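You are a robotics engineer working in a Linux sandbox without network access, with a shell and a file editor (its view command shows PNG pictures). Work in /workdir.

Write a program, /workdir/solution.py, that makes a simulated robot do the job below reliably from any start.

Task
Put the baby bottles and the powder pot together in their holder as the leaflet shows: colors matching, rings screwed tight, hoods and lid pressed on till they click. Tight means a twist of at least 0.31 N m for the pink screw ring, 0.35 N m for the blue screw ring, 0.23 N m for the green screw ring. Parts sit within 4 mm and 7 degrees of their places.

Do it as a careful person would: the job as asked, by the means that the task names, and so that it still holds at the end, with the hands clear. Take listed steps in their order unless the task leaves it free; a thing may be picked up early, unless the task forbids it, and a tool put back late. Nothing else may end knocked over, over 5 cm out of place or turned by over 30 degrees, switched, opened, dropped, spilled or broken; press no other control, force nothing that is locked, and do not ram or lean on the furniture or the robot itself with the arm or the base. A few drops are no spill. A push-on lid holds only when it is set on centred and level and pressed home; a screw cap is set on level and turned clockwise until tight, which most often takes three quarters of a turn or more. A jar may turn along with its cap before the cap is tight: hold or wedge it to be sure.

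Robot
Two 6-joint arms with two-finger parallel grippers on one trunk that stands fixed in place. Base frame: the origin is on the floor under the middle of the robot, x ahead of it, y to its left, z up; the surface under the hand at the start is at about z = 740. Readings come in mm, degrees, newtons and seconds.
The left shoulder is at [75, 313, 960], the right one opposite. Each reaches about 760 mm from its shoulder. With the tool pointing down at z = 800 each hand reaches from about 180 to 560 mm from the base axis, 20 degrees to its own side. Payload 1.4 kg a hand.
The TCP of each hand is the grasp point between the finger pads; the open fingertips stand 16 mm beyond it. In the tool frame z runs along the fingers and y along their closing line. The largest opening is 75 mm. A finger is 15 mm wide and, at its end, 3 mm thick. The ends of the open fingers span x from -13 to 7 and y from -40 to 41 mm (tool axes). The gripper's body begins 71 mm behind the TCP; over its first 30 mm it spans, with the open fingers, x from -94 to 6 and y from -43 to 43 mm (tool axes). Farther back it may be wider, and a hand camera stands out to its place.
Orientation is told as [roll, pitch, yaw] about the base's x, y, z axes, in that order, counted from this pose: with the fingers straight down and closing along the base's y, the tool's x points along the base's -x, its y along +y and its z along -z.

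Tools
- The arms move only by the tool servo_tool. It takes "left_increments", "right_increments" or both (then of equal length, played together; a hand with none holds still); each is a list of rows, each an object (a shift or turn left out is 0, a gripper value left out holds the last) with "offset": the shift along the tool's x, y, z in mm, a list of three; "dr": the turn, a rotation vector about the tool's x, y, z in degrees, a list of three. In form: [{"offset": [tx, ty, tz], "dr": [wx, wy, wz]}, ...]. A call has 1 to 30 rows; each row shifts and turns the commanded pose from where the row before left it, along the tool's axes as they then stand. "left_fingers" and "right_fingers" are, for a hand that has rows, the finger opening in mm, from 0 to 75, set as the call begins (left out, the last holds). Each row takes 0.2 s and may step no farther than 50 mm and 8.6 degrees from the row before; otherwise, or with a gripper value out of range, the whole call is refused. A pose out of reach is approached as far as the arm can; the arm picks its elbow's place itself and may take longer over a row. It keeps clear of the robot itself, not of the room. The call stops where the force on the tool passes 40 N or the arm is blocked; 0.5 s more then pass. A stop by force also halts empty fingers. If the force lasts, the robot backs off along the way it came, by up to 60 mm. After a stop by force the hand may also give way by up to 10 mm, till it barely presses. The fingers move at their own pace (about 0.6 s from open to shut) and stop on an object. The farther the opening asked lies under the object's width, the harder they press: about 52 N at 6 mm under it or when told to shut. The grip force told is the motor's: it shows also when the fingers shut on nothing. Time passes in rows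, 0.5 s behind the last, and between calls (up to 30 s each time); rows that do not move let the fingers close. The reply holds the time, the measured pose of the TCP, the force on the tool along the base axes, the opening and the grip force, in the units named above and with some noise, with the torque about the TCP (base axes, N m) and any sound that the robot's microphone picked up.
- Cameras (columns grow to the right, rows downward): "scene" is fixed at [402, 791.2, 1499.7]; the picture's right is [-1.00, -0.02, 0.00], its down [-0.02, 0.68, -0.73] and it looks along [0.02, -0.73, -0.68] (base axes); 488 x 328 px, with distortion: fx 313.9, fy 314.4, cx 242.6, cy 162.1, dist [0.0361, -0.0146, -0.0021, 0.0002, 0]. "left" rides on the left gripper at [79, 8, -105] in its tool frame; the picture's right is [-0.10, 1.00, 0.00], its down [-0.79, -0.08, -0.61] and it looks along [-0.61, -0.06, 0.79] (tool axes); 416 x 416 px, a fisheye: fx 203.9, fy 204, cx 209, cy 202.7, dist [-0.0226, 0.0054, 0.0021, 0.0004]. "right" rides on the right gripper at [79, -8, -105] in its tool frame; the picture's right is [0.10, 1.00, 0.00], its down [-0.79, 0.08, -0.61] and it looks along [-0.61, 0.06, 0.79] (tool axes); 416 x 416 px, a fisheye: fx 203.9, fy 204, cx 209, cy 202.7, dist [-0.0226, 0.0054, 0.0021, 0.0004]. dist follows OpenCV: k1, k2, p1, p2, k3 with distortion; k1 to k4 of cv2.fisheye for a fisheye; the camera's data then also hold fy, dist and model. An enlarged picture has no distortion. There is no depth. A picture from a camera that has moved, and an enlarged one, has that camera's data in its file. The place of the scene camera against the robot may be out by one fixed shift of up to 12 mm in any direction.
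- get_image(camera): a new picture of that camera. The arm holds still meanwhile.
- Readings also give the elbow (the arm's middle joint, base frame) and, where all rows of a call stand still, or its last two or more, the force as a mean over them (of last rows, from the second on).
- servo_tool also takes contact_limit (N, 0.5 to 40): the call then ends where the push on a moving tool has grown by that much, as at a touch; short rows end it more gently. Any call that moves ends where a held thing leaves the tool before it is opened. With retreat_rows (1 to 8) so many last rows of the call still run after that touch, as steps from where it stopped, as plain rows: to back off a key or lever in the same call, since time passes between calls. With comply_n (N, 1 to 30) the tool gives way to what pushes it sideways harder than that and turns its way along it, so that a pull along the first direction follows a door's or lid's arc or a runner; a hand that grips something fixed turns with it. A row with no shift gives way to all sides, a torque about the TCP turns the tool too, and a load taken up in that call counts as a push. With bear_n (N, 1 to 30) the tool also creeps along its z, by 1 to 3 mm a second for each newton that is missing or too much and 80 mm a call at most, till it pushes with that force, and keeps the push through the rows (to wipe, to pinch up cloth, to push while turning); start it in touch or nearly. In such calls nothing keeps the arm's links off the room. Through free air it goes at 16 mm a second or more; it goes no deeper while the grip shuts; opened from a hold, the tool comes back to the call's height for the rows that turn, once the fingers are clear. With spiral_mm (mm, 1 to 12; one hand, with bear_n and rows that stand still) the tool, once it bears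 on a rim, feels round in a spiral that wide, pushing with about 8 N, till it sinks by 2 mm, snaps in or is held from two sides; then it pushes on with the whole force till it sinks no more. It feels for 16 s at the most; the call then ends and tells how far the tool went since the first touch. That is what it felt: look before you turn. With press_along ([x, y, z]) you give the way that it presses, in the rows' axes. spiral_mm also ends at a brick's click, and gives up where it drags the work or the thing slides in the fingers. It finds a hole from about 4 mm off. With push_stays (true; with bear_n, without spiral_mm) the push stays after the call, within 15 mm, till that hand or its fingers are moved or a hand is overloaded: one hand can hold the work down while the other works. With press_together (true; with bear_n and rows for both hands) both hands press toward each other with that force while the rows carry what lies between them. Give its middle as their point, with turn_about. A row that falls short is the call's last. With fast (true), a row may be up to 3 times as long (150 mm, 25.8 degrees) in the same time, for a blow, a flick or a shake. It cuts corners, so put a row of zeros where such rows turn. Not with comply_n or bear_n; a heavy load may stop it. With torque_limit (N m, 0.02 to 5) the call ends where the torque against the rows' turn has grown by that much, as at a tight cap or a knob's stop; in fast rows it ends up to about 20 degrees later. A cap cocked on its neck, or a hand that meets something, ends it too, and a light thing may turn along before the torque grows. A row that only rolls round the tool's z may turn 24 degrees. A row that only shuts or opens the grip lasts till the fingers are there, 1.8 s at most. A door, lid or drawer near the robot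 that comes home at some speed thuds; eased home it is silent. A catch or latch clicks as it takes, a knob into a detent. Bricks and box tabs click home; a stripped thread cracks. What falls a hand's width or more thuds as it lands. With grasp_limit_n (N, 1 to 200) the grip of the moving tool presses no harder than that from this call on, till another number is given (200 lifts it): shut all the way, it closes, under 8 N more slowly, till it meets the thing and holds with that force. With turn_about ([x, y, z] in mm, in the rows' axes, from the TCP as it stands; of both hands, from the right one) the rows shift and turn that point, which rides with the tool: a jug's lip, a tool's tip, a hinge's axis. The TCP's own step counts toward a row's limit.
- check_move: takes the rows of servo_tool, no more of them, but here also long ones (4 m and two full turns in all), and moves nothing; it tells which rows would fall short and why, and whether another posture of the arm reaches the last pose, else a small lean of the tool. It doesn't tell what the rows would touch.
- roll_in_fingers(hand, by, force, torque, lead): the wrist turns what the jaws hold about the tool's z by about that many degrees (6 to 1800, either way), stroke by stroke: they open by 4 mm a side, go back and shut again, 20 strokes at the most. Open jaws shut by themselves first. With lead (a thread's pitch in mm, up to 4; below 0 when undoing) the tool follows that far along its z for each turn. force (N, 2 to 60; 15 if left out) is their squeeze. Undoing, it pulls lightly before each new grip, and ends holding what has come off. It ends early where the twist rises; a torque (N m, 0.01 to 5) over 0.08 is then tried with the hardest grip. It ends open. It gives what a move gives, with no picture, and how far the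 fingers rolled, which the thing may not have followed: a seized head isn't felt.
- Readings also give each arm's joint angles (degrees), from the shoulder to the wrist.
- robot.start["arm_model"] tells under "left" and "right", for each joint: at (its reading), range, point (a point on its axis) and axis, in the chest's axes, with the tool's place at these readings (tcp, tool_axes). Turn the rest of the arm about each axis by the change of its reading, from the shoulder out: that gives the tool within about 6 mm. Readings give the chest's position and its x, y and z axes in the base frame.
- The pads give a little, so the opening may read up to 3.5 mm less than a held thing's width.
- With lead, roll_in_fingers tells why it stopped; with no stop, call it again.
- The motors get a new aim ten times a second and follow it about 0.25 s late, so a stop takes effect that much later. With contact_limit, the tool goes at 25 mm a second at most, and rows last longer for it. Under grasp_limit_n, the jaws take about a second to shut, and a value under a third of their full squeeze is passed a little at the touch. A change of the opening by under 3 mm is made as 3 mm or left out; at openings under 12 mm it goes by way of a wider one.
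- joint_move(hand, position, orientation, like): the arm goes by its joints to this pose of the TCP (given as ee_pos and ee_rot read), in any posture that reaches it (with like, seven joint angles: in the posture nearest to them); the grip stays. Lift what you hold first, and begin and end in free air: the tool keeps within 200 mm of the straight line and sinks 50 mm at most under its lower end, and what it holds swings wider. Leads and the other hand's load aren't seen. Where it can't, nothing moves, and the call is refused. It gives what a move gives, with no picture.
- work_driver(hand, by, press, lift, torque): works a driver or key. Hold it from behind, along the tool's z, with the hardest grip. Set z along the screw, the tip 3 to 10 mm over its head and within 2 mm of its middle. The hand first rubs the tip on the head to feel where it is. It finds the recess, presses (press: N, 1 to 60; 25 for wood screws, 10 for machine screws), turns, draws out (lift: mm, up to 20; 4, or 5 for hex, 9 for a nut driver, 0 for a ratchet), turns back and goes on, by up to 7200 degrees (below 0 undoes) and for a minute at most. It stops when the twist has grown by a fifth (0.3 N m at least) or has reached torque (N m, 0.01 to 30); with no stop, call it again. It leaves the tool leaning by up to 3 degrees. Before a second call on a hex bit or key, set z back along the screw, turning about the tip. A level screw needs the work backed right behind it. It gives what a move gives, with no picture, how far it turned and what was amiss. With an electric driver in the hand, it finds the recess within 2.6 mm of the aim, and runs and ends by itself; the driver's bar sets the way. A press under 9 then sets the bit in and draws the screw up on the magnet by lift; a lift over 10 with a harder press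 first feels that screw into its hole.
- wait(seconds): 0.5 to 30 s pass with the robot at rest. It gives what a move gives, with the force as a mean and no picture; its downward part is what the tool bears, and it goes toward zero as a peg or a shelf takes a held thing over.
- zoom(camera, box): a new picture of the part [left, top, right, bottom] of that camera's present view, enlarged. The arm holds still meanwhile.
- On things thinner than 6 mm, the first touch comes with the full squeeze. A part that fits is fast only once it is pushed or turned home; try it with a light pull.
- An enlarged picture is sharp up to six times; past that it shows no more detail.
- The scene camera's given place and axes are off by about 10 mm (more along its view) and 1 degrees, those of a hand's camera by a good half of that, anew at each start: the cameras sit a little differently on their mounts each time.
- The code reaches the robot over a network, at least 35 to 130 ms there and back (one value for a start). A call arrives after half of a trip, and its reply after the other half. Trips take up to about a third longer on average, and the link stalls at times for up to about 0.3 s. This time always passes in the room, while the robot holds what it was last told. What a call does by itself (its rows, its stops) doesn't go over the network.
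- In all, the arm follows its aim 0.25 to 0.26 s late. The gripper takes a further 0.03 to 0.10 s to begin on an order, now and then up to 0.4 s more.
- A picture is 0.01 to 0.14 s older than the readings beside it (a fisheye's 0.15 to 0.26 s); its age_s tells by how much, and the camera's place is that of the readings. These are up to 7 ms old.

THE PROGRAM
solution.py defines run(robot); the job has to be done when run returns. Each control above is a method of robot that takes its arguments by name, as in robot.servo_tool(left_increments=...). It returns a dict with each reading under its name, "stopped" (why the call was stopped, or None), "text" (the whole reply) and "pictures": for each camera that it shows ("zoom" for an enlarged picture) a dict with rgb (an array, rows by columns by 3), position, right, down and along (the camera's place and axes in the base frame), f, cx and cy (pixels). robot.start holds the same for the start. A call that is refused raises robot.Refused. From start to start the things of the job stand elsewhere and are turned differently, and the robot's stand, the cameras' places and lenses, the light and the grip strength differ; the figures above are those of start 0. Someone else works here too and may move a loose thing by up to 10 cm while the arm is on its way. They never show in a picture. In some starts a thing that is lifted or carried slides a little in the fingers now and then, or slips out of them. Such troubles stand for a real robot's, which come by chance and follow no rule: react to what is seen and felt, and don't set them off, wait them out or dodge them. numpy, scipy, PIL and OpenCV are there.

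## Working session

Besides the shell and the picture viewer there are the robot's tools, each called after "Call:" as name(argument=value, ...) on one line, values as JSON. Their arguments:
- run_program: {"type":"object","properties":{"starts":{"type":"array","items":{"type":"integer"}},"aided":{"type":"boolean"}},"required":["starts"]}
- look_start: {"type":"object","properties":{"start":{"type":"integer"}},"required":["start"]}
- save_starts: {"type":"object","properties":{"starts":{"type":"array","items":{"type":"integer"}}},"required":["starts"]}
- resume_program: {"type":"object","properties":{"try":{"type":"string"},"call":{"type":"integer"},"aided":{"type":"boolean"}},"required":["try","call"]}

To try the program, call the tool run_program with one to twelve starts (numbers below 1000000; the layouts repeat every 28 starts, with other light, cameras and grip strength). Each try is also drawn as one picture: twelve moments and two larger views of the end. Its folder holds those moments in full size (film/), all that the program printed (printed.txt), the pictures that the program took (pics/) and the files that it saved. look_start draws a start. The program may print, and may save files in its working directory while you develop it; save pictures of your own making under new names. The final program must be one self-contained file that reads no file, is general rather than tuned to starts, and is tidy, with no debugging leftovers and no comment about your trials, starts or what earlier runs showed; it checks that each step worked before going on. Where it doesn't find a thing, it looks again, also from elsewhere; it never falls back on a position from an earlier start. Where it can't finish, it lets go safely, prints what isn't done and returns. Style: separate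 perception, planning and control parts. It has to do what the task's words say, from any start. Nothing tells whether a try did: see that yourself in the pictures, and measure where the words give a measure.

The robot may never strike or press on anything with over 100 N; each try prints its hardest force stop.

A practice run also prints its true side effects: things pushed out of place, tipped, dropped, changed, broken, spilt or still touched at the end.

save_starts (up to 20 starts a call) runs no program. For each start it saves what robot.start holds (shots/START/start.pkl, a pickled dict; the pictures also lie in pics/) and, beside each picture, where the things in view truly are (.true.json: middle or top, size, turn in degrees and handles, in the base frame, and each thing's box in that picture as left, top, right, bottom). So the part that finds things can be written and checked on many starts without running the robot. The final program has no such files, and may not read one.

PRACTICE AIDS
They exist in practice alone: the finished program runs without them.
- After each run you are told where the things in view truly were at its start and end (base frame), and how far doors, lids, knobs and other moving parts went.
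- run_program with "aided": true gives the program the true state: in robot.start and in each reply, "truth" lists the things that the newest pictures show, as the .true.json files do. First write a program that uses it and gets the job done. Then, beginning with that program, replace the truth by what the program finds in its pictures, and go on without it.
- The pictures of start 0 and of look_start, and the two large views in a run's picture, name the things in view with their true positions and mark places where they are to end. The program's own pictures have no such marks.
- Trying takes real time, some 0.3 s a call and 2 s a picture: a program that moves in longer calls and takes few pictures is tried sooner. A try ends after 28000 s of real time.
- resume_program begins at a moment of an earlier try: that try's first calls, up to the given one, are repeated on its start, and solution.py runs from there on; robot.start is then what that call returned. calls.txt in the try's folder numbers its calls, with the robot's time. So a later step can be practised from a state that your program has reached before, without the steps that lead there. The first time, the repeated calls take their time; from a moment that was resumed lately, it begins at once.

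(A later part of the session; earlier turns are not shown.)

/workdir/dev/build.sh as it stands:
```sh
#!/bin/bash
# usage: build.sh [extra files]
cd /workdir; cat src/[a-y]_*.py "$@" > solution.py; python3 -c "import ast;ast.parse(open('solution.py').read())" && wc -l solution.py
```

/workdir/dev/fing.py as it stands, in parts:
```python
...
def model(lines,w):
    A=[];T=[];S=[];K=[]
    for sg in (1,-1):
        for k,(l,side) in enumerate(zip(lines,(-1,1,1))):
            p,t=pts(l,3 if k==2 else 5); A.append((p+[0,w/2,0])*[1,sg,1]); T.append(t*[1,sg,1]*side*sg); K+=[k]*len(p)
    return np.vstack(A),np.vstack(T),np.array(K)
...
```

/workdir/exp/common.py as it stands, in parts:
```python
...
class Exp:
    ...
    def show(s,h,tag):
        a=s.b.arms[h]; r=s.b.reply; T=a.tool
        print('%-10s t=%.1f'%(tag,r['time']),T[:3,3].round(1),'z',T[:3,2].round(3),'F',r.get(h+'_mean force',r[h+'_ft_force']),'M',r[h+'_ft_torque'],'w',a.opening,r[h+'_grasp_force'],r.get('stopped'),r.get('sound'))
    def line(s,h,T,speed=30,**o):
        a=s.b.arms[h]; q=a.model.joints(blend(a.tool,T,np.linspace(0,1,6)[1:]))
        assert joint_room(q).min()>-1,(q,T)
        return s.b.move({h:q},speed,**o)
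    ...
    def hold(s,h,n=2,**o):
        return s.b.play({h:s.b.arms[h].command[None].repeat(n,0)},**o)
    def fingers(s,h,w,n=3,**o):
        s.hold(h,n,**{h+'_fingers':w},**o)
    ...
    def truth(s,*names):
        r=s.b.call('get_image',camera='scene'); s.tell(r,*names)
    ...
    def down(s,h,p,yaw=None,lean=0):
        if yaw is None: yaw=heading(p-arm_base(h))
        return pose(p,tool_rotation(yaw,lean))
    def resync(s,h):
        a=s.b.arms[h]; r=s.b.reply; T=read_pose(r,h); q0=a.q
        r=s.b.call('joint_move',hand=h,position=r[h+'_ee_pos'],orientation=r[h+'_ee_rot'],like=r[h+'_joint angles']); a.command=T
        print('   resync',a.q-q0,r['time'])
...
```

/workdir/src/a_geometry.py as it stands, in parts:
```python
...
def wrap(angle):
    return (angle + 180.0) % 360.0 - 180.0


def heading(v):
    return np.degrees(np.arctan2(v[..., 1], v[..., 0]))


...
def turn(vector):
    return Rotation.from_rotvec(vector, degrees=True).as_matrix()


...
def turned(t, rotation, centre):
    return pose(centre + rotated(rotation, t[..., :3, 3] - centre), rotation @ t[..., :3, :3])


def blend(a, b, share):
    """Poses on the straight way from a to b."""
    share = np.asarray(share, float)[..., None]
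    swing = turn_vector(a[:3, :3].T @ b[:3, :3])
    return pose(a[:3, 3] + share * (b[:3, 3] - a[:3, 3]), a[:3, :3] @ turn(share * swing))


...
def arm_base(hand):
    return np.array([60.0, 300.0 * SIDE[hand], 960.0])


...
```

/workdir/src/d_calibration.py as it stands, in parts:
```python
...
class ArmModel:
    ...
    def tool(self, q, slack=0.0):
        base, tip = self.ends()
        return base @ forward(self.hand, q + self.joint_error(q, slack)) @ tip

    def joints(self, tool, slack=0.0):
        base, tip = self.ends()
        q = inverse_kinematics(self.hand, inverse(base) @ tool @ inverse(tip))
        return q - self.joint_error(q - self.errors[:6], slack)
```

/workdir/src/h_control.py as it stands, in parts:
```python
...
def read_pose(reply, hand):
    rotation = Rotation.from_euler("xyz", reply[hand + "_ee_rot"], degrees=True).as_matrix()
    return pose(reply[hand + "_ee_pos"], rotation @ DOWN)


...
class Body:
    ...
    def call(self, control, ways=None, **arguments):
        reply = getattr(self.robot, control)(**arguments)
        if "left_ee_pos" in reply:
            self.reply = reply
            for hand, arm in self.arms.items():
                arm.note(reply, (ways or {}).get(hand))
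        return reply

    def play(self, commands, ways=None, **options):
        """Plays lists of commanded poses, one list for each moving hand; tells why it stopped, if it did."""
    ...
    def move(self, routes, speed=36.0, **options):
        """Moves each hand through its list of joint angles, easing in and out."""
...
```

View /workdir/view/a.png

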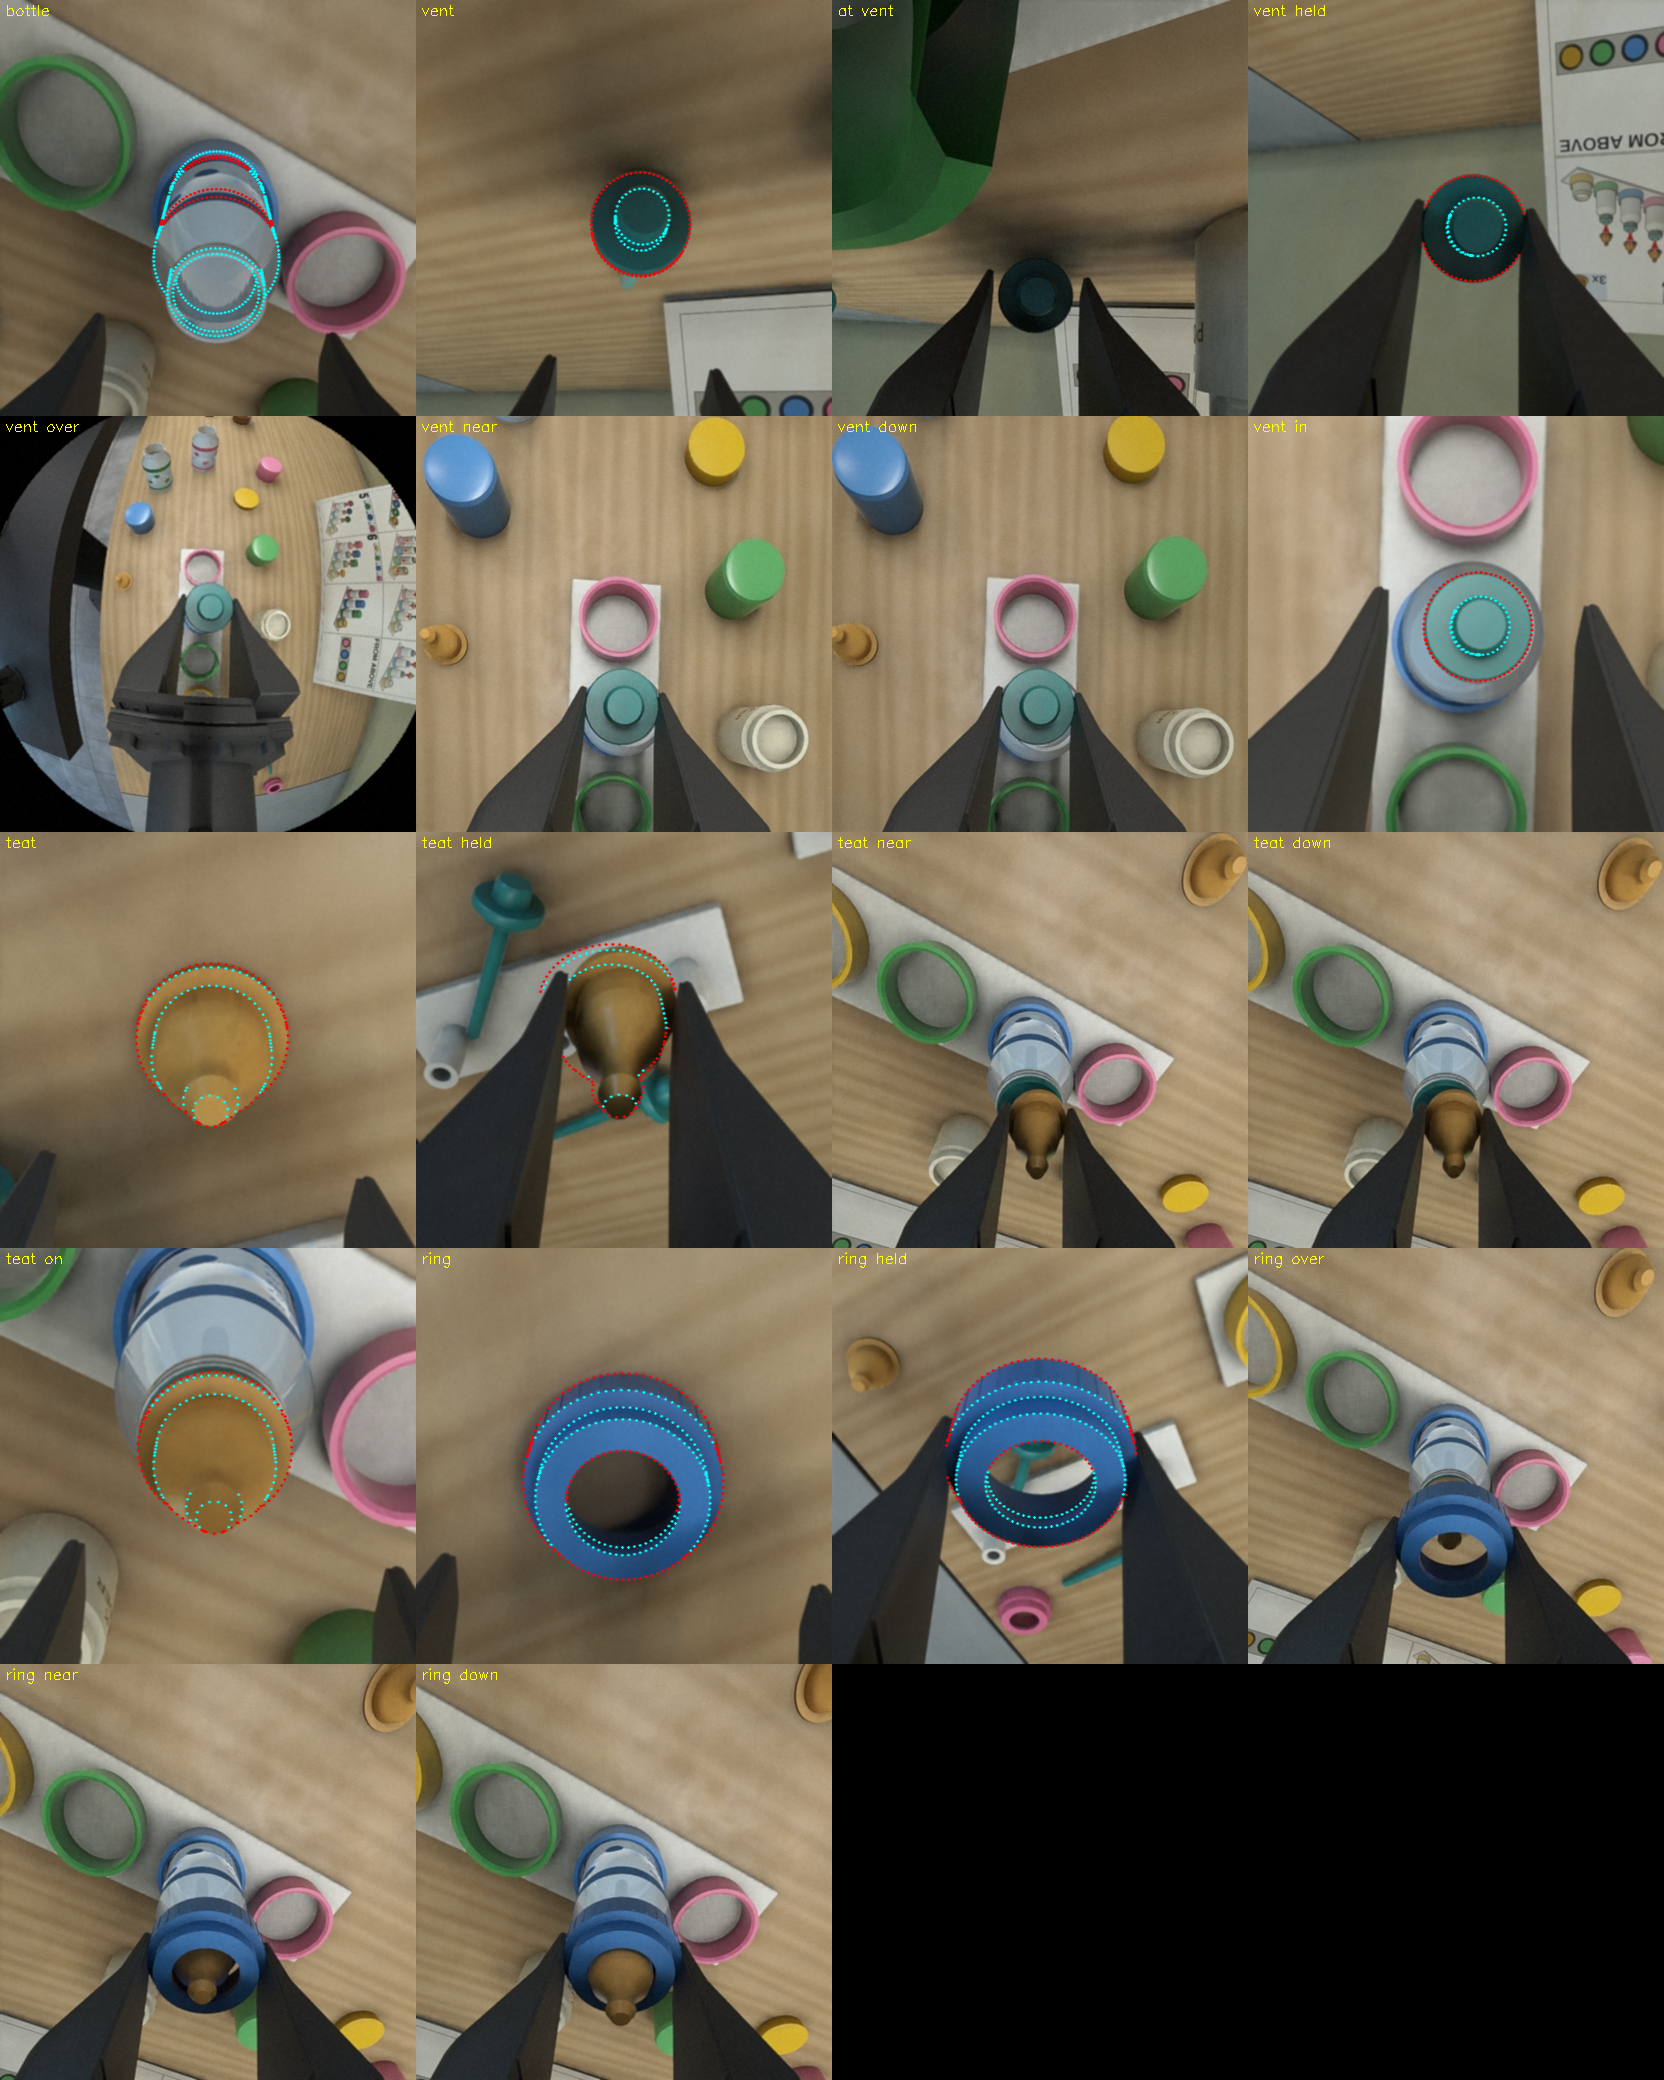

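```bash
cd /workdir && tail -4 runs/013_start20/calls.txt && cat > exp/p3.py <<'E'
def run(robot):
    print({k:v for k,v in robot.start.items() if k not in('pictures','truth','arm_model','text')})
    e=Exp(robot,20); h='right'; a=e.b.arms[h]
    for k in range(3):
        r=e.b.call('servo_tool',right_increments=[{'dr':[0,0,10]}]*4,bear_n=6,torque_limit=0.5); e.show(h,'turn'); e.truth('blue screw','blue baby','holder')
    print(r['text'])
    for k in range(3):
        r=e.b.call('roll_in_fingers',hand=h,by=120,force=25,torque=0.45,lead=3); e.show(h,'roll'); print([l for l in r['text'].split('\n') if not l.startswith(('left','right_','chest'))],[k for k in r if not k.startswith(('left_','right_','chest'))]); e.truth('blue screw','blue baby','holder')
E
dev/build.sh exp/common.py exp/p3.py
```

```text
87 108.2 s zoom
88 108.3 s get_image
89 110.5 s servo_tool
90 110.5 s get_image
1128 solution.py
```

Call:
resume_program(try="013_start20", call=89, aided=true)

```text
start 20: the program ran to its end; ended at 309 s after 14 calls; force stops 0; side effects: none; picture: runs/014_start20/film.png
truly, at the start (base frame, mm): bottle holder middle [393.0, -203.0, 757.0], turned -89.0 degrees; pink baby bottle middle [376.0, 174.0, 796.0], turned -142.0 degrees; vent tube middle [565.0, -282.0, 752.0], turned -114.0 degrees; rubber teat middle [244.0, -109.0, 758.0], turned 109.0 degrees; blue baby bottle middle [345.0, 16.0, 796.0], turned -98.0 degrees; vent tube middle [441.0, -524.0, 756.0], turned -123.0 degrees; rubber teat middle [389.0, -434.0, 758.0], turned 12.0 degrees; green baby bottle middle [290.0, 112.0, 796.0], turned -101.0 degrees; vent tube middle [564.0, -497.0, 752.0], turned -172.0 degrees; rubber teat middle [321.0, -574.0, 758.0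], turned -122.0 degrees; milk powder pot middle [515.0, -174.0, 770.0], turned 19.0 degrees; pink screw ring middle [595.0, -593.0, 751.0], turned 151.0 degrees; pink bottle hood middle [523.0, 172.0, 762.0], turned -131.0 degrees; blue screw ring middle [308.0, -444.0, 751.0], turned 37.0 degrees; blue bottle hood middle [266.0, 12.0, 762.0], turned -115.0 degrees; green screw ring middle [272.0, -333.0, 751.0], turned 86.0 degrees
truly, at the end (base frame, mm): bottle holder middle [392.0, -203.0, 757.0], turned -89.0 degrees; pink baby bottle middle [376.0, 174.0, 796.0], turned -142.0 degrees; vent tube middle [392.0, -163.0, 825.0], turned 84.0 degrees; rubber teat middle [244.0, -109.0, 758.0], turned 109.0 degrees; blue baby bottle middle [392.0, -163.0, 804.0], turned 112.0 degrees; vent tube middle [442.0, -522.0, 756.0], turned -122.0 degrees; rubber teat middle [392.0, -163.0, 883.0], turned -51.0 degrees; green baby bottle middle [290.0, 112.0, 796.0], turned -101.0 degrees; vent tube middle [564.0, -497.0, 752.0], turned -172.0 degrees; rubber teat middle [321.0, -574.0, 758.0], turned -122.0 degrees; milk powder pot middle [515.0, -174.0, 770.0], turned 19.0 degrees; pink screw ring middle [595.0, -593.0, 751.0], turned 151.0 degrees; pink bottle hood middle [523.0, 172.0, 762.0], turned -131.0 degrees; blue screw ring middle [392.0, -163.0, 865.0], turned -169.0 degrees; blue bottle hood middle [266.0, 12.0, 762.0], turned -115.0 degrees; green screw ring middle [272.0, -333.0, 751.0], turned 86.0 degrees
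62.0, 804.0] yaw -125.0 tilt 0
     * blue screw ring [391.0, -162.0, 865.0] yaw 11.0 tilt 0
turn       t=115.8 [ 394.4 -160.9  871.8] z [-0.01  0.   -1.  ] F [0.6, 0.2, 8.1] M [-0.16, 0.03, 0.02] w 51.5 25.4 None None
     * bottle holder [392.0, -203.0, 757.0] yaw -89.0 tilt 0
     * blue baby bottle [392.0, -163.0, 804.0] yaw -129.0 tilt 0
     * blue screw ring [392.0, -163.0, 865.0] yaw -29.0 tilt 1
time: 115.8
left_ee_pos: [190.8, 478.1, 999.5]
left_ee_rot: [2.0, 0.5, 49.2]
left_ft_force: [0.1, 0.5, 0.2]
left_ft_torque: [-0.03, 0.01, 0.01]
left_gripper_width: 74.9
left_grasp_force: 0.1
left_joint angles: [-51.7, -1.1, 0.0, 101.4, 80.1, 92.0, -2.5]
left_elbow: [69.1, 312.0, 1224.2]
right_ee_pos: [392.3, -158.9, 870.8]
right_ee_rot: [0.2, 0.7, -96.2]
right_ft_force: [0.6, 0.2, 8.1]
right_ft_torque: [-0.16, 0.03, 0.02]
right_gripper_width: 51.5
right_grasp_force: 25.4
right_joint angles: [16.3, 19.4, 0.0, 107.3, 52.8, 89.4, 112.4]
right_elbow: [163.1, -270.0, 1208.9]
right joints allow a turn about the tool's z of: [0.0, -240.0]
chest position: [-0.2, -0.2, 960.1]
chest axes: [[1.0, 0.0, 0.0001], [0.0, 1.0, 0.0], [-0.0001, 0.0, 1.0]]
roll       t=180.6 [ 398.2 -163.5  873.3] z [-0.02 -0.01 -1.  ] F [0.98, 0.26, 1.01] M [0.0, 0.03, 0.03] w 74.9 0.0 None None
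['time: 180.6', 'fingers rolled: 69.0', 'strokes: 3'] ['stopped', 'text', 'time', 'fingers rolled', 'strokes', 'truth', 'pictures']
     * bottle holder [392.0, -203.0, 757.0] yaw -89.0 tilt 0
     * blue baby bottle [390.0, -163.0, 804.0] yaw 167.0 tilt 0
     * blue screw ring [390.0, -163.0, 865.0] yaw -96.0 tilt 0
roll       t=244.0 [ 400.5 -161.3  882.7] z [ 0.   -0.01 -1.  ] F [-0.45, -0.13, 0.8] M [-0.01, 0.0, 0.02] w 74.9 0.0 None None
['time: 244.0', 'fingers rolled: 38.0', 'strokes: 3'] ['stopped', 'text', 'time', 'fingers rolled', 'strokes', 'truth', 'pictures']
     * bottle holder [392.0, -203.0, 757.0] yaw -89.0 tilt 0
     * blue baby bottle [392.0, -163.0, 804.0] yaw 143.0 tilt 0
     * blue screw ring [392.0, -163.0, 865.0] yaw -130.0 tilt 0
roll       t=308.7 [ 397.9 -158.9  881.4] z [ 0.03 -0.01 -1.  ] F [-0.72, -0.22, 0.6] M [0.01, -0.02, 0.01] w 74.6 0.0 None None
['time: 308.7', 'fingers rolled: 40.0', 'strokes: 3'] ['stopped', 'text', 'time', 'fingers rolled', 'strokes', 'truth', 'pictures']
     * bottle holder [392.0, -203.0, 757.0] yaw -89.0 tilt 0
     * blue baby bottle [392.0, -163.0, 804.0] yaw 112.0 tilt 0
     * blue screw ring [392.0, -163.0, 865.0] yaw -169.0 tilt 0
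```

```bash
cd /workdir && cat > exp/p3.py <<'E'
def run(robot):
    e=Exp(robot,20); h='right'; a=e.b.arms[h]; W=np.array([392,-162.5,872.])
    def yaws():
        T=e.b.call('get_image',camera='scene')['truth']; d={t['name']:t for t in T}
        r,b,H=d.get('blue screw ring'),d.get('blue baby bottle'),d['bottle holder']
        if r and b: print('      ring',r['centre'],r['yaw'],r['tilt'],'bottle',b['yaw'],b['tilt'],'rel',(b['yaw']-r['yaw'])%360,'holder',H['centre'],H['yaw'])
    yaws()
    for s in range(3):
        e.resync(h); e.fingers(h,66)
        yaw0=heading(W-arm_base(h))
        Ts=np.array([e.down(h,W,y) for y in np.linspace(heading(-a.tool[:3,0]),yaw0+95,12)])
        e.b.move({h:a.model.joints(Ts)},48); e.fingers(h,0,5,grasp_limit_n=40); e.show(h,'grip')
        for k in range(4):
            r=e.b.call('servo_tool',right_increments=[{'dr':[0,0,0]}]*(3*(k==0))+[{'dr':[0,0,11.5]}]*4,bear_n=10,torque_limit=0.5); e.show(h,'turn'); yaws()
E
dev/build.sh exp/common.py exp/p3.py
```

```text
1134 solution.py
```

Call:
resume_program(try="013_start20", call=89, aided=true)

```text
start 20: the program ran to its end; ended at 158 s after 39 calls; force stops 0; side effects: bb ring1 is still touched; picture: runs/015_start20/film.png
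truly, at the start (base frame, mm): bottle holder middle [393.0, -203.0, 757.0], turned -89.0 degrees; pink baby bottle middle [376.0, 174.0, 796.0], turned -142.0 degrees; vent tube middle [565.0, -282.0, 752.0], turned -114.0 degrees; rubber teat middle [244.0, -109.0, 758.0], turned 109.0 degrees; blue baby bottle middle [345.0, 16.0, 796.0], turned -98.0 degrees; vent tube middle [441.0, -524.0, 756.0], turned -123.0 degrees; rubber teat middle [389.0, -434.0, 758.0], turned 12.0 degrees; green baby bottle middle [290.0, 112.0, 796.0], turned -101.0 degrees; vent tube middle [564.0, -497.0, 752.0], turned -172.0 degrees; rubber teat middle [321.0, -574.0, 758.0], turned -122.0 degrees; milk powder pot middle [515.0, -174.0, 770.0], turned 19.0 degrees; pink screw ring middle [595.0, -593.0, 751.0], turned 151.0 degrees; pink bottle hood middle [523.0, 172.0, 762.0], turned -131.0 degrees; blue screw ring middle [308.0, -444.0, 751.0], turned 37.0 degrees; blue bottle hood middle [266.0, 12.0, 762.0], turned -115.0 degrees; green screw ring middle [272.0, -333.0, 751.0], turned 86.0 degrees
truly, at the end (base frame, mm): bottle holder middle [392.0, -203.0, 757.0], turned -89.0 degrees; pink baby bottle middle [376.0, 174.0, 796.0], turned -142.0 degrees; rubber teat middle [244.0, -109.0, 758.0], turned 109.0 degrees; blue baby bottle middle [391.0, -164.0, 804.0], turned 130.0 degrees; vent tube middle [442.0, -522.0, 756.0], turned -122.0 degrees; rubber teat middle [389.0, -164.0, 883.0], turned -31.0 degrees; green baby bottle middle [290.0, 112.0, 796.0], turned -101.0 degrees; vent tube middle [564.0, -497.0, 752.0], turned -172.0 degrees; rubber teat middle [321.0, -574.0, 758.0], turned -122.0 degrees; milk powder pot middle [515.0, -174.0, 770.0], turned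 19.0 degrees; pink screw ring middle [595.0, -593.0, 751.0], turned 151.0 degrees; pink bottle hood middle [523.0, 172.0, 762.0], turned -131.0 degrees; blue screw ring middle [390.0, -164.0, 862.0], turned -96.0 degrees; blue bottle hood middle [266.0, 12.0, 762.0], turned -115.0 degrees; green screw ring middle [272.0, -333.0, 751.0], turned 86.0 degrees; green bottle hood middle [497.0, -40.0, 762.0], turned 10.0 degrees
0] -46.0 1 bottle -167.0 1 rel 239.0 holder [392.0, -203.0, 757.0] -89.0
turn       t=125.5 [ 391.6 -161.7  867.6] z [ 0.02 -0.01 -1.  ] F [0.6, -2.0, 13.5] M [-0.28, 0.28, 0.13] w 50.6 34.7 None None
      ring [390.0, -164.0, 865.0] -92.0 1 bottle -168.0 1 rel 284.0 holder [392.0, -203.0, 757.0] -89.0
   resync [-0.09 -0.13 -0.13  0.31  0.05 -0.14] 126.4
grip       t=135.6 [ 391.5 -163.6  871.3] z [-0. -0. -1.] F [1.13, 0.69, 0.1] M [-0.02, 0.02, -0.04] w 50.9 35.1 None None
turn       t=137.6 [ 390.1 -160.9  870.9] z [ 0.03 -0.   -1.  ] F [-1.9, -1.6, 6.7] M [0.0, 0.19, 0.03] w 50.9 35.6 None None
      ring [389.0, -164.0, 865.0] -136.0 2 bottle 165.0 2 rel 301.0 holder [392.0, -203.0, 757.0] -89.0
turn       t=139.0 [ 391.  -161.4  870.3] z [ 0.03 -0.   -1.  ] F [-2.9, -1.6, 8.2] M [-0.01, 0.15, 0.05] w 50.6 35.7 None None
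      ring [388.0, -164.0, 865.0] 178.0 2 bottle 164.0 2 rel 346.0 holder [392.0, -203.0, 757.0] -89.0
turn       t=140.4 [ 393.2 -161.4  869.3] z [ 0.03 -0.01 -1.  ] F [2.5, -1.7, 11.1] M [-0.07, 0.16, 0.1] w 50.6 35.7 None None
      ring [390.0, -164.0, 864.0] 132.0 1 bottle 163.0 1 rel 31.0 holder [392.0, -203.0, 757.0] -89.0
turn       t=141.8 [ 393.  -163.4  868.5] z [ 0.03 -0.01 -1.  ] F [0.9, -1.8, 12.0] M [-0.26, 0.37, 0.07] w 50.6 36.0 None None
      ring [390.0, -164.0, 863.0] 86.0 1 bottle 163.0 1 rel 77.0 holder [392.0, -203.0, 757.0] -89.0
   resync [-0.01 -0.1  -0.12  0.29  0.11 -0.1 ] 142.7
grip       t=151.8 [ 392.5 -163.8  870.9] z [ 0. -0. -1.] F [0.88, 0.36, -0.09] M [-0.03, 0.01, 0.02] w 50.9 35.9 None None
turn       t=153.7 [ 389.9 -161.9  870.1] z [ 0.03 -0.   -1.  ] F [-3.3, -1.1, 6.3] M [-0.01, 0.23, 0.07] w 50.9 35.7 None None
      ring [389.0, -164.0, 863.0] 42.0 2 bottle 132.0 2 rel 90.0 holder [392.0, -203.0, 757.0] -89.0
turn       t=155.1 [ 390.5 -161.8  869.8] z [ 0.03 -0.   -1.  ] F [-0.2, -1.2, 9.2] M [-0.09, 0.17, 0.09] w 50.9 35.4 None None
      ring [388.0, -164.0, 863.0] -4.0 2 bottle 131.0 2 rel 135.0 holder [392.0, -203.0, 757.0] -89.0
turn       t=156.5 [ 392.1 -162.1  868.7] z [ 0.03 -0.01 -1.  ] F [1.6, -0.3, 11.9] M [-0.18, 0.25, 0.09] w 50.9 35.4 None None
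      ring [389.0, -164.0, 862.0] -50.0 1 bottle 130.0 1 rel 180.0 holder [392.0, -203.0, 757.0] -89.0
turn       t=157.9 [ 392.6 -162.9  867.7] z [ 0.02 -0.01 -1.  ] F [0.2, -1.4, 11.7] M [-0.24, 0.26, 0.07] w 50.9 35.3 None None
      ring [390.0, -164.0, 862.0] -96.0 1 bottle 130.0 1 rel 226.0 holder [392.0, -203.0, 757.0] -89.0
```

```bash
cd /workdir && cut -c1-150 $(ls -d runs/* | tail -1)/printed.txt; tail -3 $(ls -d runs/* | tail -1)/calls.txt
```

```text
gauge [-3.84 -2.39  0.  ]
      ring [391.0, -162.0, 866.0] 90.0 1 bottle -124.0 1 rel 146.0 holder [392.0, -203.0, 757.0] -89.0
   resync [ 0.05 -0.16 -0.03  0.17  0.12 -0.03] 112.4
grip       t=119.3 [ 391.9 -163.1  870.7] z [-0. -0. -1.] F [1.28, 0.56, -0.03] M [-0.01, 0.01, -0.01] w 50.6 34.6 None None
turn       t=121.3 [ 389.1 -162.4  870.3] z [ 0.02 -0.01 -1.  ] F [-1.0, -1.8, 7.2] M [-0.01, 0.11, 0.08] w 50.6 34.3 None None
      ring [389.0, -164.0, 867.0] 45.0 2 bottle -166.0 2 rel 149.0 holder [392.0, -203.0, 757.0] -89.0
turn       t=122.7 [ 389.4 -162.4  869.9] z [ 0.03 -0.01 -1.  ] F [-0.4, -0.2, 10.4] M [-0.02, 0.15, 0.08] w 50.6 34.7 None None
      ring [388.0, -164.0, 866.0] 0.0 2 bottle -167.0 2 rel 193.0 holder [392.0, -203.0, 757.0] -89.0
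turn       t=124.1 [ 391.6 -162.5  868.7] z [ 0.02 -0.   -1.  ] F [-1.6, -1.0, 7.2] M [-0.08, 0.12, 0.09] w 50.6 34.8 None None
      ring [390.0, -164.0, 865.0] -46.0 1 bottle -167.0 1 rel 239.0 holder [392.0, -203.0, 757.0] -89.0
turn       t=125.5 [ 391.6 -161.7  867.6] z [ 0.02 -0.01 -1.  ] F [0.6, -2.0, 13.5] M [-0.28, 0.28, 0.13] w 50.6 34.7 None None
      ring [390.0, -164.0, 865.0] -92.0 1 bottle -168.0 1 rel 284.0 holder [392.0, -203.0, 757.0] -89.0
   resync [-0.09 -0.13 -0.13  0.31  0.05 -0.14] 126.4
grip       t=135.6 [ 391.5 -163.6  871.3] z [-0. -0. -1.] F [1.13, 0.69, 0.1] M [-0.02, 0.02, -0.04] w 50.9 35.1 None None
turn       t=137.6 [ 390.1 -160.9  870.9] z [ 0.03 -0.   -1.  ] F [-1.9, -1.6, 6.7] M [0.0, 0.19, 0.03] w 50.9 35.6 None None
      ring [389.0, -164.0, 865.0] -136.0 2 bottle 165.0 2 rel 301.0 holder [392.0, -203.0, 757.0] -89.0
turn       t=139.0 [ 391.  -161.4  870.3] z [ 0.03 -0.   -1.  ] F [-2.9, -1.6, 8.2] M [-0.01, 0.15, 0.05] w 50.6 35.7 None None
      ring [388.0, -164.0, 865.0] 178.0 2 bottle 164.0 2 rel 346.0 holder [392.0, -203.0, 757.0] -89.0
turn       t=140.4 [ 393.2 -161.4  869.3] z [ 0.03 -0.01 -1.  ] F [2.5, -1.7, 11.1] M [-0.07, 0.16, 0.1] w 50.6 35.7 None None
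      ring [390.0, -164.0, 864.0] 132.0 1 bottle 163.0 1 rel 31.0 holder [392.0, -203.0, 757.0] -89.0
turn       t=141.8 [ 393.  -163.4  868.5] z [ 0.03 -0.01 -1.  ] F [0.9, -1.8, 12.0] M [-0.26, 0.37, 0.07] w 50.6 36.0 None None
      ring [390.0, -164.0, 863.0] 86.0 1 bottle 163.0 1 rel 77.0 holder [392.0, -203.0, 757.0] -89.0
   resync [-0.01 -0.1  -0.12  0.29  0.11 -0.1 ] 142.7
grip       t=151.8 [ 392.5 -163.8  870.9] z [ 0. -0. -1.] F [0.88, 0.36, -0.09] M [-0.03, 0.01, 0.02] w 50.9 35.9 None None
turn       t=153.7 [ 389.9 -161.9  870.1] z [ 0.03 -0.   -1.  ] F [-3.3, -1.1, 6.3] M [-0.01, 0.23, 0.07] w 50.9 35.7 None None
      ring [389.0, -164.0, 863.0] 42.0 2 bottle 132.0 2 rel 90.0 holder [392.0, -203.0, 757.0] -89.0
turn       t=155.1 [ 390.5 -161.8  869.8] z [ 0.03 -0.   -1.  ] F [-0.2, -1.2, 9.2] M [-0.09, 0.17, 0.09] w 50.9 35.4 None None
      ring [388.0, -164.0, 863.0] -4.0 2 bottle 131.0 2 rel 135.0 holder [392.0, -203.0, 757.0] -89.0
turn       t=156.5 [ 392.1 -162.1  868.7] z [ 0.03 -0.01 -1.  ] F [1.6, -0.3, 11.9] M [-0.18, 0.25, 0.09] w 50.9 35.4 None None
      ring [389.0, -164.0, 862.0] -50.0 1 bottle 130.0 1 rel 180.0 holder [392.0, -203.0, 757.0] -89.0
turn       t=157.9 [ 392.6 -162.9  867.7] z [ 0.02 -0.01 -1.  ] F [0.2, -1.4, 11.7] M [-0.24, 0.26, 0.07] w 50.9 35.3 None None
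      ring [390.0, -164.0, 862.0] -96.0 1 bottle 130.0 1 rel 226.0 holder [392.0, -203.0, 757.0] -89.0
126 156.6 s get_image
127 157.9 s servo_tool
128 158.0 s get_image
```

```bash
cd /workdir && cat >> exp/common.py <<'E'
    def yaws(e):
        T=e.b.call('get_image',camera='scene')['truth']; d={t['name']:t for t in T}
        r,b,H=d.get('blue screw ring'),d.get('blue baby bottle'),d['bottle holder']
        if r and b: print('      ring',r['centre'],r['yaw'],r['tilt'],'bottle',b['yaw'],b['tilt'],'rel',(b['yaw']-r['yaw'])%360,'holder',H['centre'],H['yaw'])
    def regrip(e,h,W,rel,grip=40):
        a=e.b.arms[h]; e.resync(h); e.fingers(h,66); yaw0=heading(W-arm_base(h))
        Ts=np.array([e.down(h,W,y) for y in np.linspace(yaw0+wrap(heading(-a.tool[:3,0])-yaw0),yaw0+rel,12)])
        e.b.move({h:a.model.joints(Ts)},48); e.fingers(h,0,5,grasp_limit_n=grip); e.show(h,'grip')
E
cat > exp/p3.py <<'E'
def run(robot):
    e=Exp(robot,20); h='right'; a=e.b.arms[h]; W=np.array([392,-162.5,870.])
    for s in range(2):
        e.regrip(h,W,95,60)
        e.hold(h,10,bear_n=25); e.show(h,'press')
        for k in range(8):
            r=e.b.call('servo_tool',right_increments=[{'dr':[0,0,5.75]}]*4,bear_n=25); e.show(h,'turn'); e.yaws()
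E
dev/build.sh exp/common.py exp/p3.py
```

```text
1135 solution.py
```

Call:
resume_program(try="015_start20", call=128, aided=true)

```text
start 20: the program ran to its end; ended at 207 s after 44 calls; force stops 0; side effects: bb ring1 is still touched; picture: runs/016_start20/film.png
truly, at the start (base frame, mm): bottle holder middle [393.0, -203.0, 757.0], turned -89.0 degrees; pink baby bottle middle [376.0, 174.0, 796.0], turned -142.0 degrees; vent tube middle [565.0, -282.0, 752.0], turned -114.0 degrees; rubber teat middle [244.0, -109.0, 758.0], turned 109.0 degrees; blue baby bottle middle [345.0, 16.0, 796.0], turned -98.0 degrees; vent tube middle [441.0, -524.0, 756.0], turned -123.0 degrees; rubber teat middle [389.0, -434.0, 758.0], turned 12.0 degrees; green baby bottle middle [290.0, 112.0, 796.0], turned -101.0 degrees; vent tube middle [564.0, -497.0, 752.0], turned -172.0 degrees; rubber teat middle [321.0, -574.0, 758.0], turned -122.0 degrees; milk powder pot middle [515.0, -174.0, 770.0], turned 19.0 degrees; pink screw ring middle [595.0, -593.0, 751.0], turned 151.0 degrees; pink bottle hood middle [523.0, 172.0, 762.0], turned -131.0 degrees; blue screw ring middle [308.0, -444.0, 751.0], turned 37.0 degrees; blue bottle hood middle [266.0, 12.0, 762.0], turned -115.0 degrees; green screw ring middle [272.0, -333.0, 751.0], turned 86.0 degrees
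truly, at the end (base frame, mm): bottle holder middle [392.0, -203.0, 757.0], turned -89.0 degrees; pink baby bottle middle [376.0, 174.0, 796.0], turned -142.0 degrees; rubber teat middle [244.0, -109.0, 758.0], turned 109.0 degrees; blue baby bottle middle [392.0, -164.0, 804.0], turned -80.0 degrees; vent tube middle [442.0, -522.0, 756.0], turned -122.0 degrees; rubber teat middle [390.0, -166.0, 883.0], turned 119.0 degrees; green baby bottle middle [290.0, 112.0, 796.0], turned -101.0 degrees; vent tube middle [564.0, -497.0, 752.0], turned -172.0 degrees; rubber teat middle [321.0, -574.0, 758.0], turned -122.0 degrees; milk powder pot middle [515.0, -174.0, 770.0], turned 19.0 degrees; pink screw ring middle [595.0, -593.0, 751.0], turned 151.0 degrees; pink bottle hood middle [523.0, 172.0, 762.0], turned -131.0 degrees; blue screw ring middle [391.0, -165.0, 860.0], turned -99.0 degrees; blue bottle hood middle [266.0, 12.0, 762.0], turned -115.0 degrees; green screw ring middle [272.0, -333.0, 751.0], turned 86.0 degrees; green bottle hood middle [497.0, -40.0, 762.0], turned 10.0 degrees
2] w 51.2 59.1 None None
      ring [390.0, -165.0, 860.0] 106.0 1 bottle 121.0 1 rel 15.0 holder [392.0, -203.0, 757.0] -89.0
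turn       t=182.7 [ 392.9 -162.6  864.8] z [ 0.03  0.   -1.  ] F [-0.5, -3.5, 25.8] M [-0.72, 0.63, 0.13] w 51.2 58.7 None None
      ring [390.0, -165.0, 860.0] 83.0 1 bottle 100.0 1 rel 17.0 holder [392.0, -203.0, 757.0] -89.0
   resync [-0.16 -0.48 -0.    0.43 -0.12 -0.13] 183.6
grip       t=193.1 [ 392.4 -163.3  868.2] z [ 0.   -0.01 -1.  ] F [1.3, 0.34, 0.16] M [0.0, 0.02, 0.0] w 51.2 58.6 None None
press      t=195.7 [ 392.3 -165.3  865.6] z [ 0.02 -0.01 -1.  ] F [-0.69, 1.25, 15.41] M [-0.18, 0.62, 0.0] w 51.2 58.9 None None
turn       t=197.0 [ 390.9 -165.   865.6] z [ 0.04 -0.03 -1.  ] F [-4.7, -0.1, 24.2] M [0.06, 0.89, 0.17] w 51.2 58.6 None None
      ring [389.0, -165.0, 860.0] 63.0 2 bottle 80.0 2 rel 17.0 holder [392.0, -203.0, 757.0] -89.0
turn       t=198.4 [ 389.6 -163.3  865.8] z [ 0.03 -0.03 -1.  ] F [-2.5, 0.0, 21.3] M [-0.1, 0.55, 0.13] w 51.2 58.8 None None
      ring [388.0, -165.0, 860.0] 40.0 2 bottle 58.0 2 rel 18.0 holder [392.0, -203.0, 757.0] -89.0
turn       t=199.8 [ 388.  -163.6  866.1] z [ 0.03 -0.02 -1.  ] F [-0.7, 0.4, 28.4] M [-0.04, 0.63, 0.12] w 51.2 59.4 None None
      ring [386.0, -165.0, 861.0] 17.0 3 bottle 35.0 3 rel 18.0 holder [392.0, -203.0, 757.0] -89.0
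turn       t=201.3 [ 388.7 -163.4  865.9] z [ 0.03 -0.01 -1.  ] F [-0.5, -0.7, 21.2] M [-0.16, 0.37, 0.11] w 51.2 59.5 None None
      ring [387.0, -165.0, 861.0] -6.0 3 bottle 12.0 3 rel 18.0 holder [392.0, -203.0, 757.0] -89.0
turn       t=202.7 [ 391.5 -162.7  865.3] z [ 0.03 -0.   -1.  ] F [0.3, -1.6, 26.8] M [-0.19, 0.55, 0.17] w 51.2 58.7 None None
      ring [390.0, -165.0, 860.0] -29.0 1 bottle -11.0 1 rel 18.0 holder [392.0, -203.0, 757.0] -89.0
turn       t=204.1 [ 393.5 -162.2  864.7] z [ 0.04 -0.   -1.  ] F [0.8, -1.4, 28.2] M [-0.55, 0.47, 0.18] w 51.2 58.3 None None
      ring [392.0, -165.0, 860.0] -53.0 0 bottle -34.0 0 rel 19.0 holder [392.0, -203.0, 757.0] -89.0
turn       t=205.5 [ 394.  -162.5  864.9] z [ 0.04 -0.01 -1.  ] F [-0.7, -3.0, 27.7] M [-0.85, 0.47, 0.12] w 51.2 59.1 None None
      ring [392.0, -165.0, 860.0] -75.0 1 bottle -57.0 1 rel 18.0 holder [392.0, -203.0, 757.0] -89.0
turn       t=206.9 [ 392.9 -162.6  864.8] z [ 0.03 -0.   -1.  ] F [-1.0, -2.8, 22.7] M [-0.71, 0.54, 0.19] w 51.2 59.0 None None
      ring [391.0, -165.0, 860.0] -99.0 2 bottle -80.0 1 rel 19.0 holder [392.0, -203.0, 757.0] -89.0
```

```bash
cd /workdir && cut -c1-150 $(ls -d runs/* | tail -1)/printed.txt | head -24; tail -3 $(ls -d runs/* | tail -1)/calls.txt
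```

```text
gauge [-3.84 -2.39  0.  ]
   resync [-0.19 -0.08 -0.1   0.34  0.11 -0.1 ] 159.9
grip       t=168.6 [ 391.9 -164.3  869.7] z [ 0. -0. -1.] F [1.37, 0.43, 0.07] M [-0.02, 0.02, 0.0] w 51.2 59.2 None None
press      t=171.2 [ 391.6 -164.8  866.8] z [ 0.02 -0.01 -1.  ] F [-0.65, 1.08, 15.99] M [0.06, 0.74, -0.03] w 51.2 58.5 None None
turn       t=172.5 [ 389.8 -163.8  867.1] z [ 0.03 -0.01 -1.  ] F [-3.0, -0.5, 21.5] M [0.1, 0.68, 0.09] w 51.2 59.2 None None
      ring [388.0, -164.0, 862.0] -117.0 2 bottle 130.0 2 rel 247.0 holder [392.0, -203.0, 757.0] -89.0
turn       t=174.0 [ 388.8 -162.3  866.9] z [ 0.03 -0.02 -1.  ] F [-3.5, 0.1, 23.7] M [0.13, 0.6, 0.08] w 51.2 59.7 None None
      ring [388.0, -164.0, 861.0] -139.0 2 bottle 129.0 2 rel 268.0 holder [392.0, -203.0, 757.0] -89.0
turn       t=175.4 [ 388.3 -162.1  866.7] z [ 0.03 -0.01 -1.  ] F [-1.5, -0.2, 25.5] M [0.08, 0.51, 0.09] w 51.2 59.7 None None
      ring [387.0, -164.0, 861.0] -162.0 3 bottle 129.0 3 rel 291.0 holder [392.0, -203.0, 757.0] -89.0
turn       t=176.9 [ 388.8 -162.4  866.3] z [ 0.03 -0.01 -1.  ] F [-2.0, -0.8, 23.4] M [-0.01, 0.46, 0.05] w 51.2 59.2 None None
      ring [387.0, -164.0, 861.0] 174.0 3 bottle 128.0 3 rel 314.0 holder [392.0, -203.0, 757.0] -89.0
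turn       t=178.3 [ 390.7 -162.4  866.1] z [ 0.03  0.   -1.  ] F [1.2, -0.1, 24.8] M [-0.18, 0.48, 0.04] w 51.2 58.8 None None
      ring [389.0, -164.0, 861.0] 151.0 2 bottle 128.0 2 rel 337.0 holder [392.0, -203.0, 757.0] -89.0
turn       t=179.9 [ 391.2 -162.2  865.3] z [ 0.03  0.   -1.  ] F [-0.7, -2.2, 24.5] M [-0.35, 0.45, 0.1] w 51.2 58.6 None None
      ring [389.0, -165.0, 860.0] 128.0 1 bottle 127.0 1 rel 359.0 holder [392.0, -203.0, 757.0] -89.0
turn       t=181.3 [ 391.9 -162.8  865.3] z [ 0.03  0.   -1.  ] F [0.1, -3.2, 26.5] M [-0.67, 0.6, 0.12] w 51.2 59.1 None None
      ring [390.0, -165.0, 860.0] 106.0 1 bottle 121.0 1 rel 15.0 holder [392.0, -203.0, 757.0] -89.0
turn       t=182.7 [ 392.9 -162.6  864.8] z [ 0.03  0.   -1.  ] F [-0.5, -3.5, 25.8] M [-0.72, 0.63, 0.13] w 51.2 58.7 None None
      ring [390.0, -165.0, 860.0] 83.0 1 bottle 100.0 1 rel 17.0 holder [392.0, -203.0, 757.0] -89.0
   resync [-0.16 -0.48 -0.    0.43 -0.12 -0.13] 183.6
grip       t=193.1 [ 392.4 -163.3  868.2] z [ 0.   -0.01 -1.  ] F [1.3, 0.34, 0.16] M [0.0, 0.02, 0.0] w 51.2 58.6 None None
press      t=195.7 [ 392.3 -165.3  865.6] z [ 0.02 -0.01 -1.  ] F [-0.69, 1.25, 15.41] M [-0.18, 0.62, 0.0] w 51.2 58.9 None None
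turn       t=197.0 [ 390.9 -165.   865.6] z [ 0.04 -0.03 -1.  ] F [-4.7, -0.1, 24.2] M [0.06, 0.89, 0.17] w 51.2 58.6 None None
170 205.5 s get_image
171 206.9 s servo_tool
172 206.9 s get_image
```

```bash
cd /workdir && cat > exp/p3.py <<'E'
def run(robot):
    e=Exp(robot,20); h='right'; a=e.b.arms[h]; W=np.array([392,-163,869.])
    for tilt,press in((8,12),(13,15)):
        e.regrip(h,W,45,60)
        e.hold(h,6,bear_n=press); e.show(h,'press')
        foot=np.array([392,-163,748.]); Rw=turn(tilt*X); T0=a.command
        a.command=read_pose(e.b.reply,h)
        e.b.play({h:blend(a.command,turned(a.command,Rw,foot),np.linspace(0,1,6)[1:])},bear_n=press); e.show(h,'wedge'); e.yaws()
        for k in range(4):
            r=e.b.call('servo_tool',right_increments=[{'dr':[0,0,4]}]*4,bear_n=press); e.show(h,'turn'); e.yaws()
        e.fingers(h,66); e.resync(h); e.line(h,e.down(h,W,heading(-a.tool[:3,0])),10)
E
dev/build.sh exp/common.py exp/p3.py
```

```text
1139 solution.py
```

Call:
resume_program(try="016_start20", call=172, aided=true)

```text
start 20: the program ran to its end; ended at 250 s after 38 calls; force stops 0; side effects: none; picture: runs/017_start20/film.png
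truly, at the start (base frame, mm): bottle holder middle [393.0, -203.0, 757.0], turned -89.0 degrees; pink baby bottle middle [376.0, 174.0, 796.0], turned -142.0 degrees; vent tube middle [565.0, -282.0, 752.0], turned -114.0 degrees; rubber teat middle [244.0, -109.0, 758.0], turned 109.0 degrees; blue baby bottle middle [345.0, 16.0, 796.0], turned -98.0 degrees; vent tube middle [441.0, -524.0, 756.0], turned -123.0 degrees; rubber teat middle [389.0, -434.0, 758.0], turned 12.0 degrees; green baby bottle middle [290.0, 112.0, 796.0], turned -101.0 degrees; vent tube middle [564.0, -497.0, 752.0], turned -172.0 degrees; rubber teat middle [321.0, -574.0, 758.0], turned -122.0 degrees; milk powder pot middle [515.0, -174.0, 770.0], turned 19.0 degrees; pink screw ring middle [595.0, -593.0, 751.0], turned 151.0 degrees; pink bottle hood middle [523.0, 172.0, 762.0], turned -131.0 degrees; blue screw ring middle [308.0, -444.0, 751.0], turned 37.0 degrees; blue bottle hood middle [266.0, 12.0, 762.0], turned -115.0 degrees; green screw ring middle [272.0, -333.0, 751.0], turned 86.0 degrees
truly, at the end (base frame, mm): bottle holder middle [401.0, -204.0, 757.0], turned -94.0 degrees; pink baby bottle middle [376.0, 174.0, 796.0], turned -142.0 degrees; rubber teat middle [244.0, -109.0, 758.0], turned 109.0 degrees; blue baby bottle middle [404.0, -163.0, 804.0], turned 173.0 degrees; vent tube middle [442.0, -522.0, 756.0], turned -122.0 degrees; rubber teat middle [403.0, -163.0, 883.0], turned 12.0 degrees; green baby bottle middle [290.0, 112.0, 796.0], turned -101.0 degrees; vent tube middle [564.0, -497.0, 752.0], turned -172.0 degrees; rubber teat middle [321.0, -574.0, 758.0], turned -122.0 degrees; milk powder pot middle [515.0, -174.0, 770.0], turned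 19.0 degrees; pink screw ring middle [595.0, -593.0, 751.0], turned 151.0 degrees; pink bottle hood middle [523.0, 172.0, 762.0], turned -131.0 degrees; blue screw ring middle [404.0, -163.0, 860.0], turned 142.0 degrees; blue bottle hood middle [266.0, 12.0, 762.0], turned -115.0 degrees; green screw ring middle [272.0, -333.0, 751.0], turned 86.0 degrees; green bottle hood middle [497.0, -40.0, 762.0], turned 10.0 degrees
=221.1 [ 389.2 -178.4  866.5] z [ 0.02  0.13 -0.99] F [-1.8, -0.1, 10.8] M [-0.07, 0.13, 0.11] w 51.5 58.6 None None
      ring [390.0, -176.0, 862.0] -113.0 8 bottle -95.0 8 rel 18.0 holder [392.0, -203.0, 757.0] -89.0
turn       t=222.7 [ 389.6 -178.1  866.7] z [ 0.02  0.13 -0.99] F [-0.6, -1.6, 12.1] M [-0.11, 0.12, 0.09] w 51.5 59.7 None None
      ring [390.0, -177.0, 862.0] -130.0 8 bottle -112.0 8 rel 18.0 holder [392.0, -203.0, 757.0] -89.0
turn       t=224.2 [ 388.9 -176.9  866.5] z [ 0.02  0.13 -0.99] F [-3.0, -1.8, 12.1] M [-0.27, 0.01, 0.09] w 51.5 59.2 None None
      ring [390.0, -176.0, 862.0] -145.0 8 bottle -128.0 8 rel 17.0 holder [392.0, -203.0, 757.0] -89.0
turn       t=225.6 [ 389.6 -176.6  866.6] z [ 0.02  0.14 -0.99] F [-0.9, -1.7, 12.4] M [-0.2, 0.07, 0.11] w 51.5 58.9 None None
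      ring [390.0, -177.0, 862.0] -161.0 8 bottle -144.0 8 rel 17.0 holder [392.0, -203.0, 757.0] -89.0
   resync [ 0.01  0.   -0.02  0.06 -0.06  0.  ] 228.2
   resync [-0.08 -0.03  0.02 -0.18 -0.08  0.01] 230.9
grip       t=236.5 [ 392.3 -164.1  867.7] z [-0. -0. -1.] F [0.78, 0.37, -0.01] M [0.0, 0.01, -0.01] w 50.6 59.1 None None
press      t=238.2 [ 392.5 -164.5  866.1] z [ 0.01 -0.   -1.  ] F [1.35, 1.34, 8.88] M [-0.1, 0.37, -0.01] w 50.6 58.4 None None
wedge      t=239.8 [ 391.1 -185.2  866.9] z [ 0.02  0.21 -0.98] F [-3.1, 1.2, 16.0] M [-0.34, 0.09, 0.17] w 50.6 58.9 None None
      ring [390.0, -184.0, 862.0] -160.0 12 bottle -143.0 12 rel 17.0 holder [392.0, -203.0, 757.0] -89.0
turn       t=241.2 [ 392.5 -184.9  867.3] z [ 0.03  0.22 -0.97] F [-1.9, -1.1, 13.9] M [-0.36, 0.18, 0.63] w 50.6 59.5 None None
      ring [392.0, -184.0, 862.0] -171.0 12 bottle -146.0 12 rel 25.0 holder [393.0, -204.0, 757.0] -89.0
turn       t=242.6 [ 398.  -183.   867.3] z [ 0.05  0.23 -0.97] F [-0.6, -1.0, 14.7] M [-0.27, 0.14, 0.2] w 50.6 58.5 None None
      ring [398.0, -182.0, 862.0] 172.0 11 bottle -161.0 11 rel 27.0 holder [395.0, -204.0, 757.0] -90.0
turn       t=244.1 [ 399.9 -184.   867.2] z [ 0.06  0.23 -0.97] F [-0.9, -3.0, 24.9] M [-0.23, 0.23, 0.64] w 50.6 59.0 None None
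      ring [400.0, -183.0, 862.0] 158.0 12 bottle -174.0 12 rel 28.0 holder [397.0, -204.0, 757.0] -91.0
turn       t=245.5 [ 405.9 -183.6  867.1] z [ 0.08  0.22 -0.97] F [-0.8, 0.8, 13.3] M [-0.93, 0.08, 0.69] w 50.6 59.3 None None
      ring [406.0, -183.0, 862.0] 145.0 12 bottle 175.0 12 rel 30.0 holder [400.0, -204.0, 757.0] -94.0
   resync [ 0.12 -0.05 -0.03  0.06  0.   -0.03] 247.6
```

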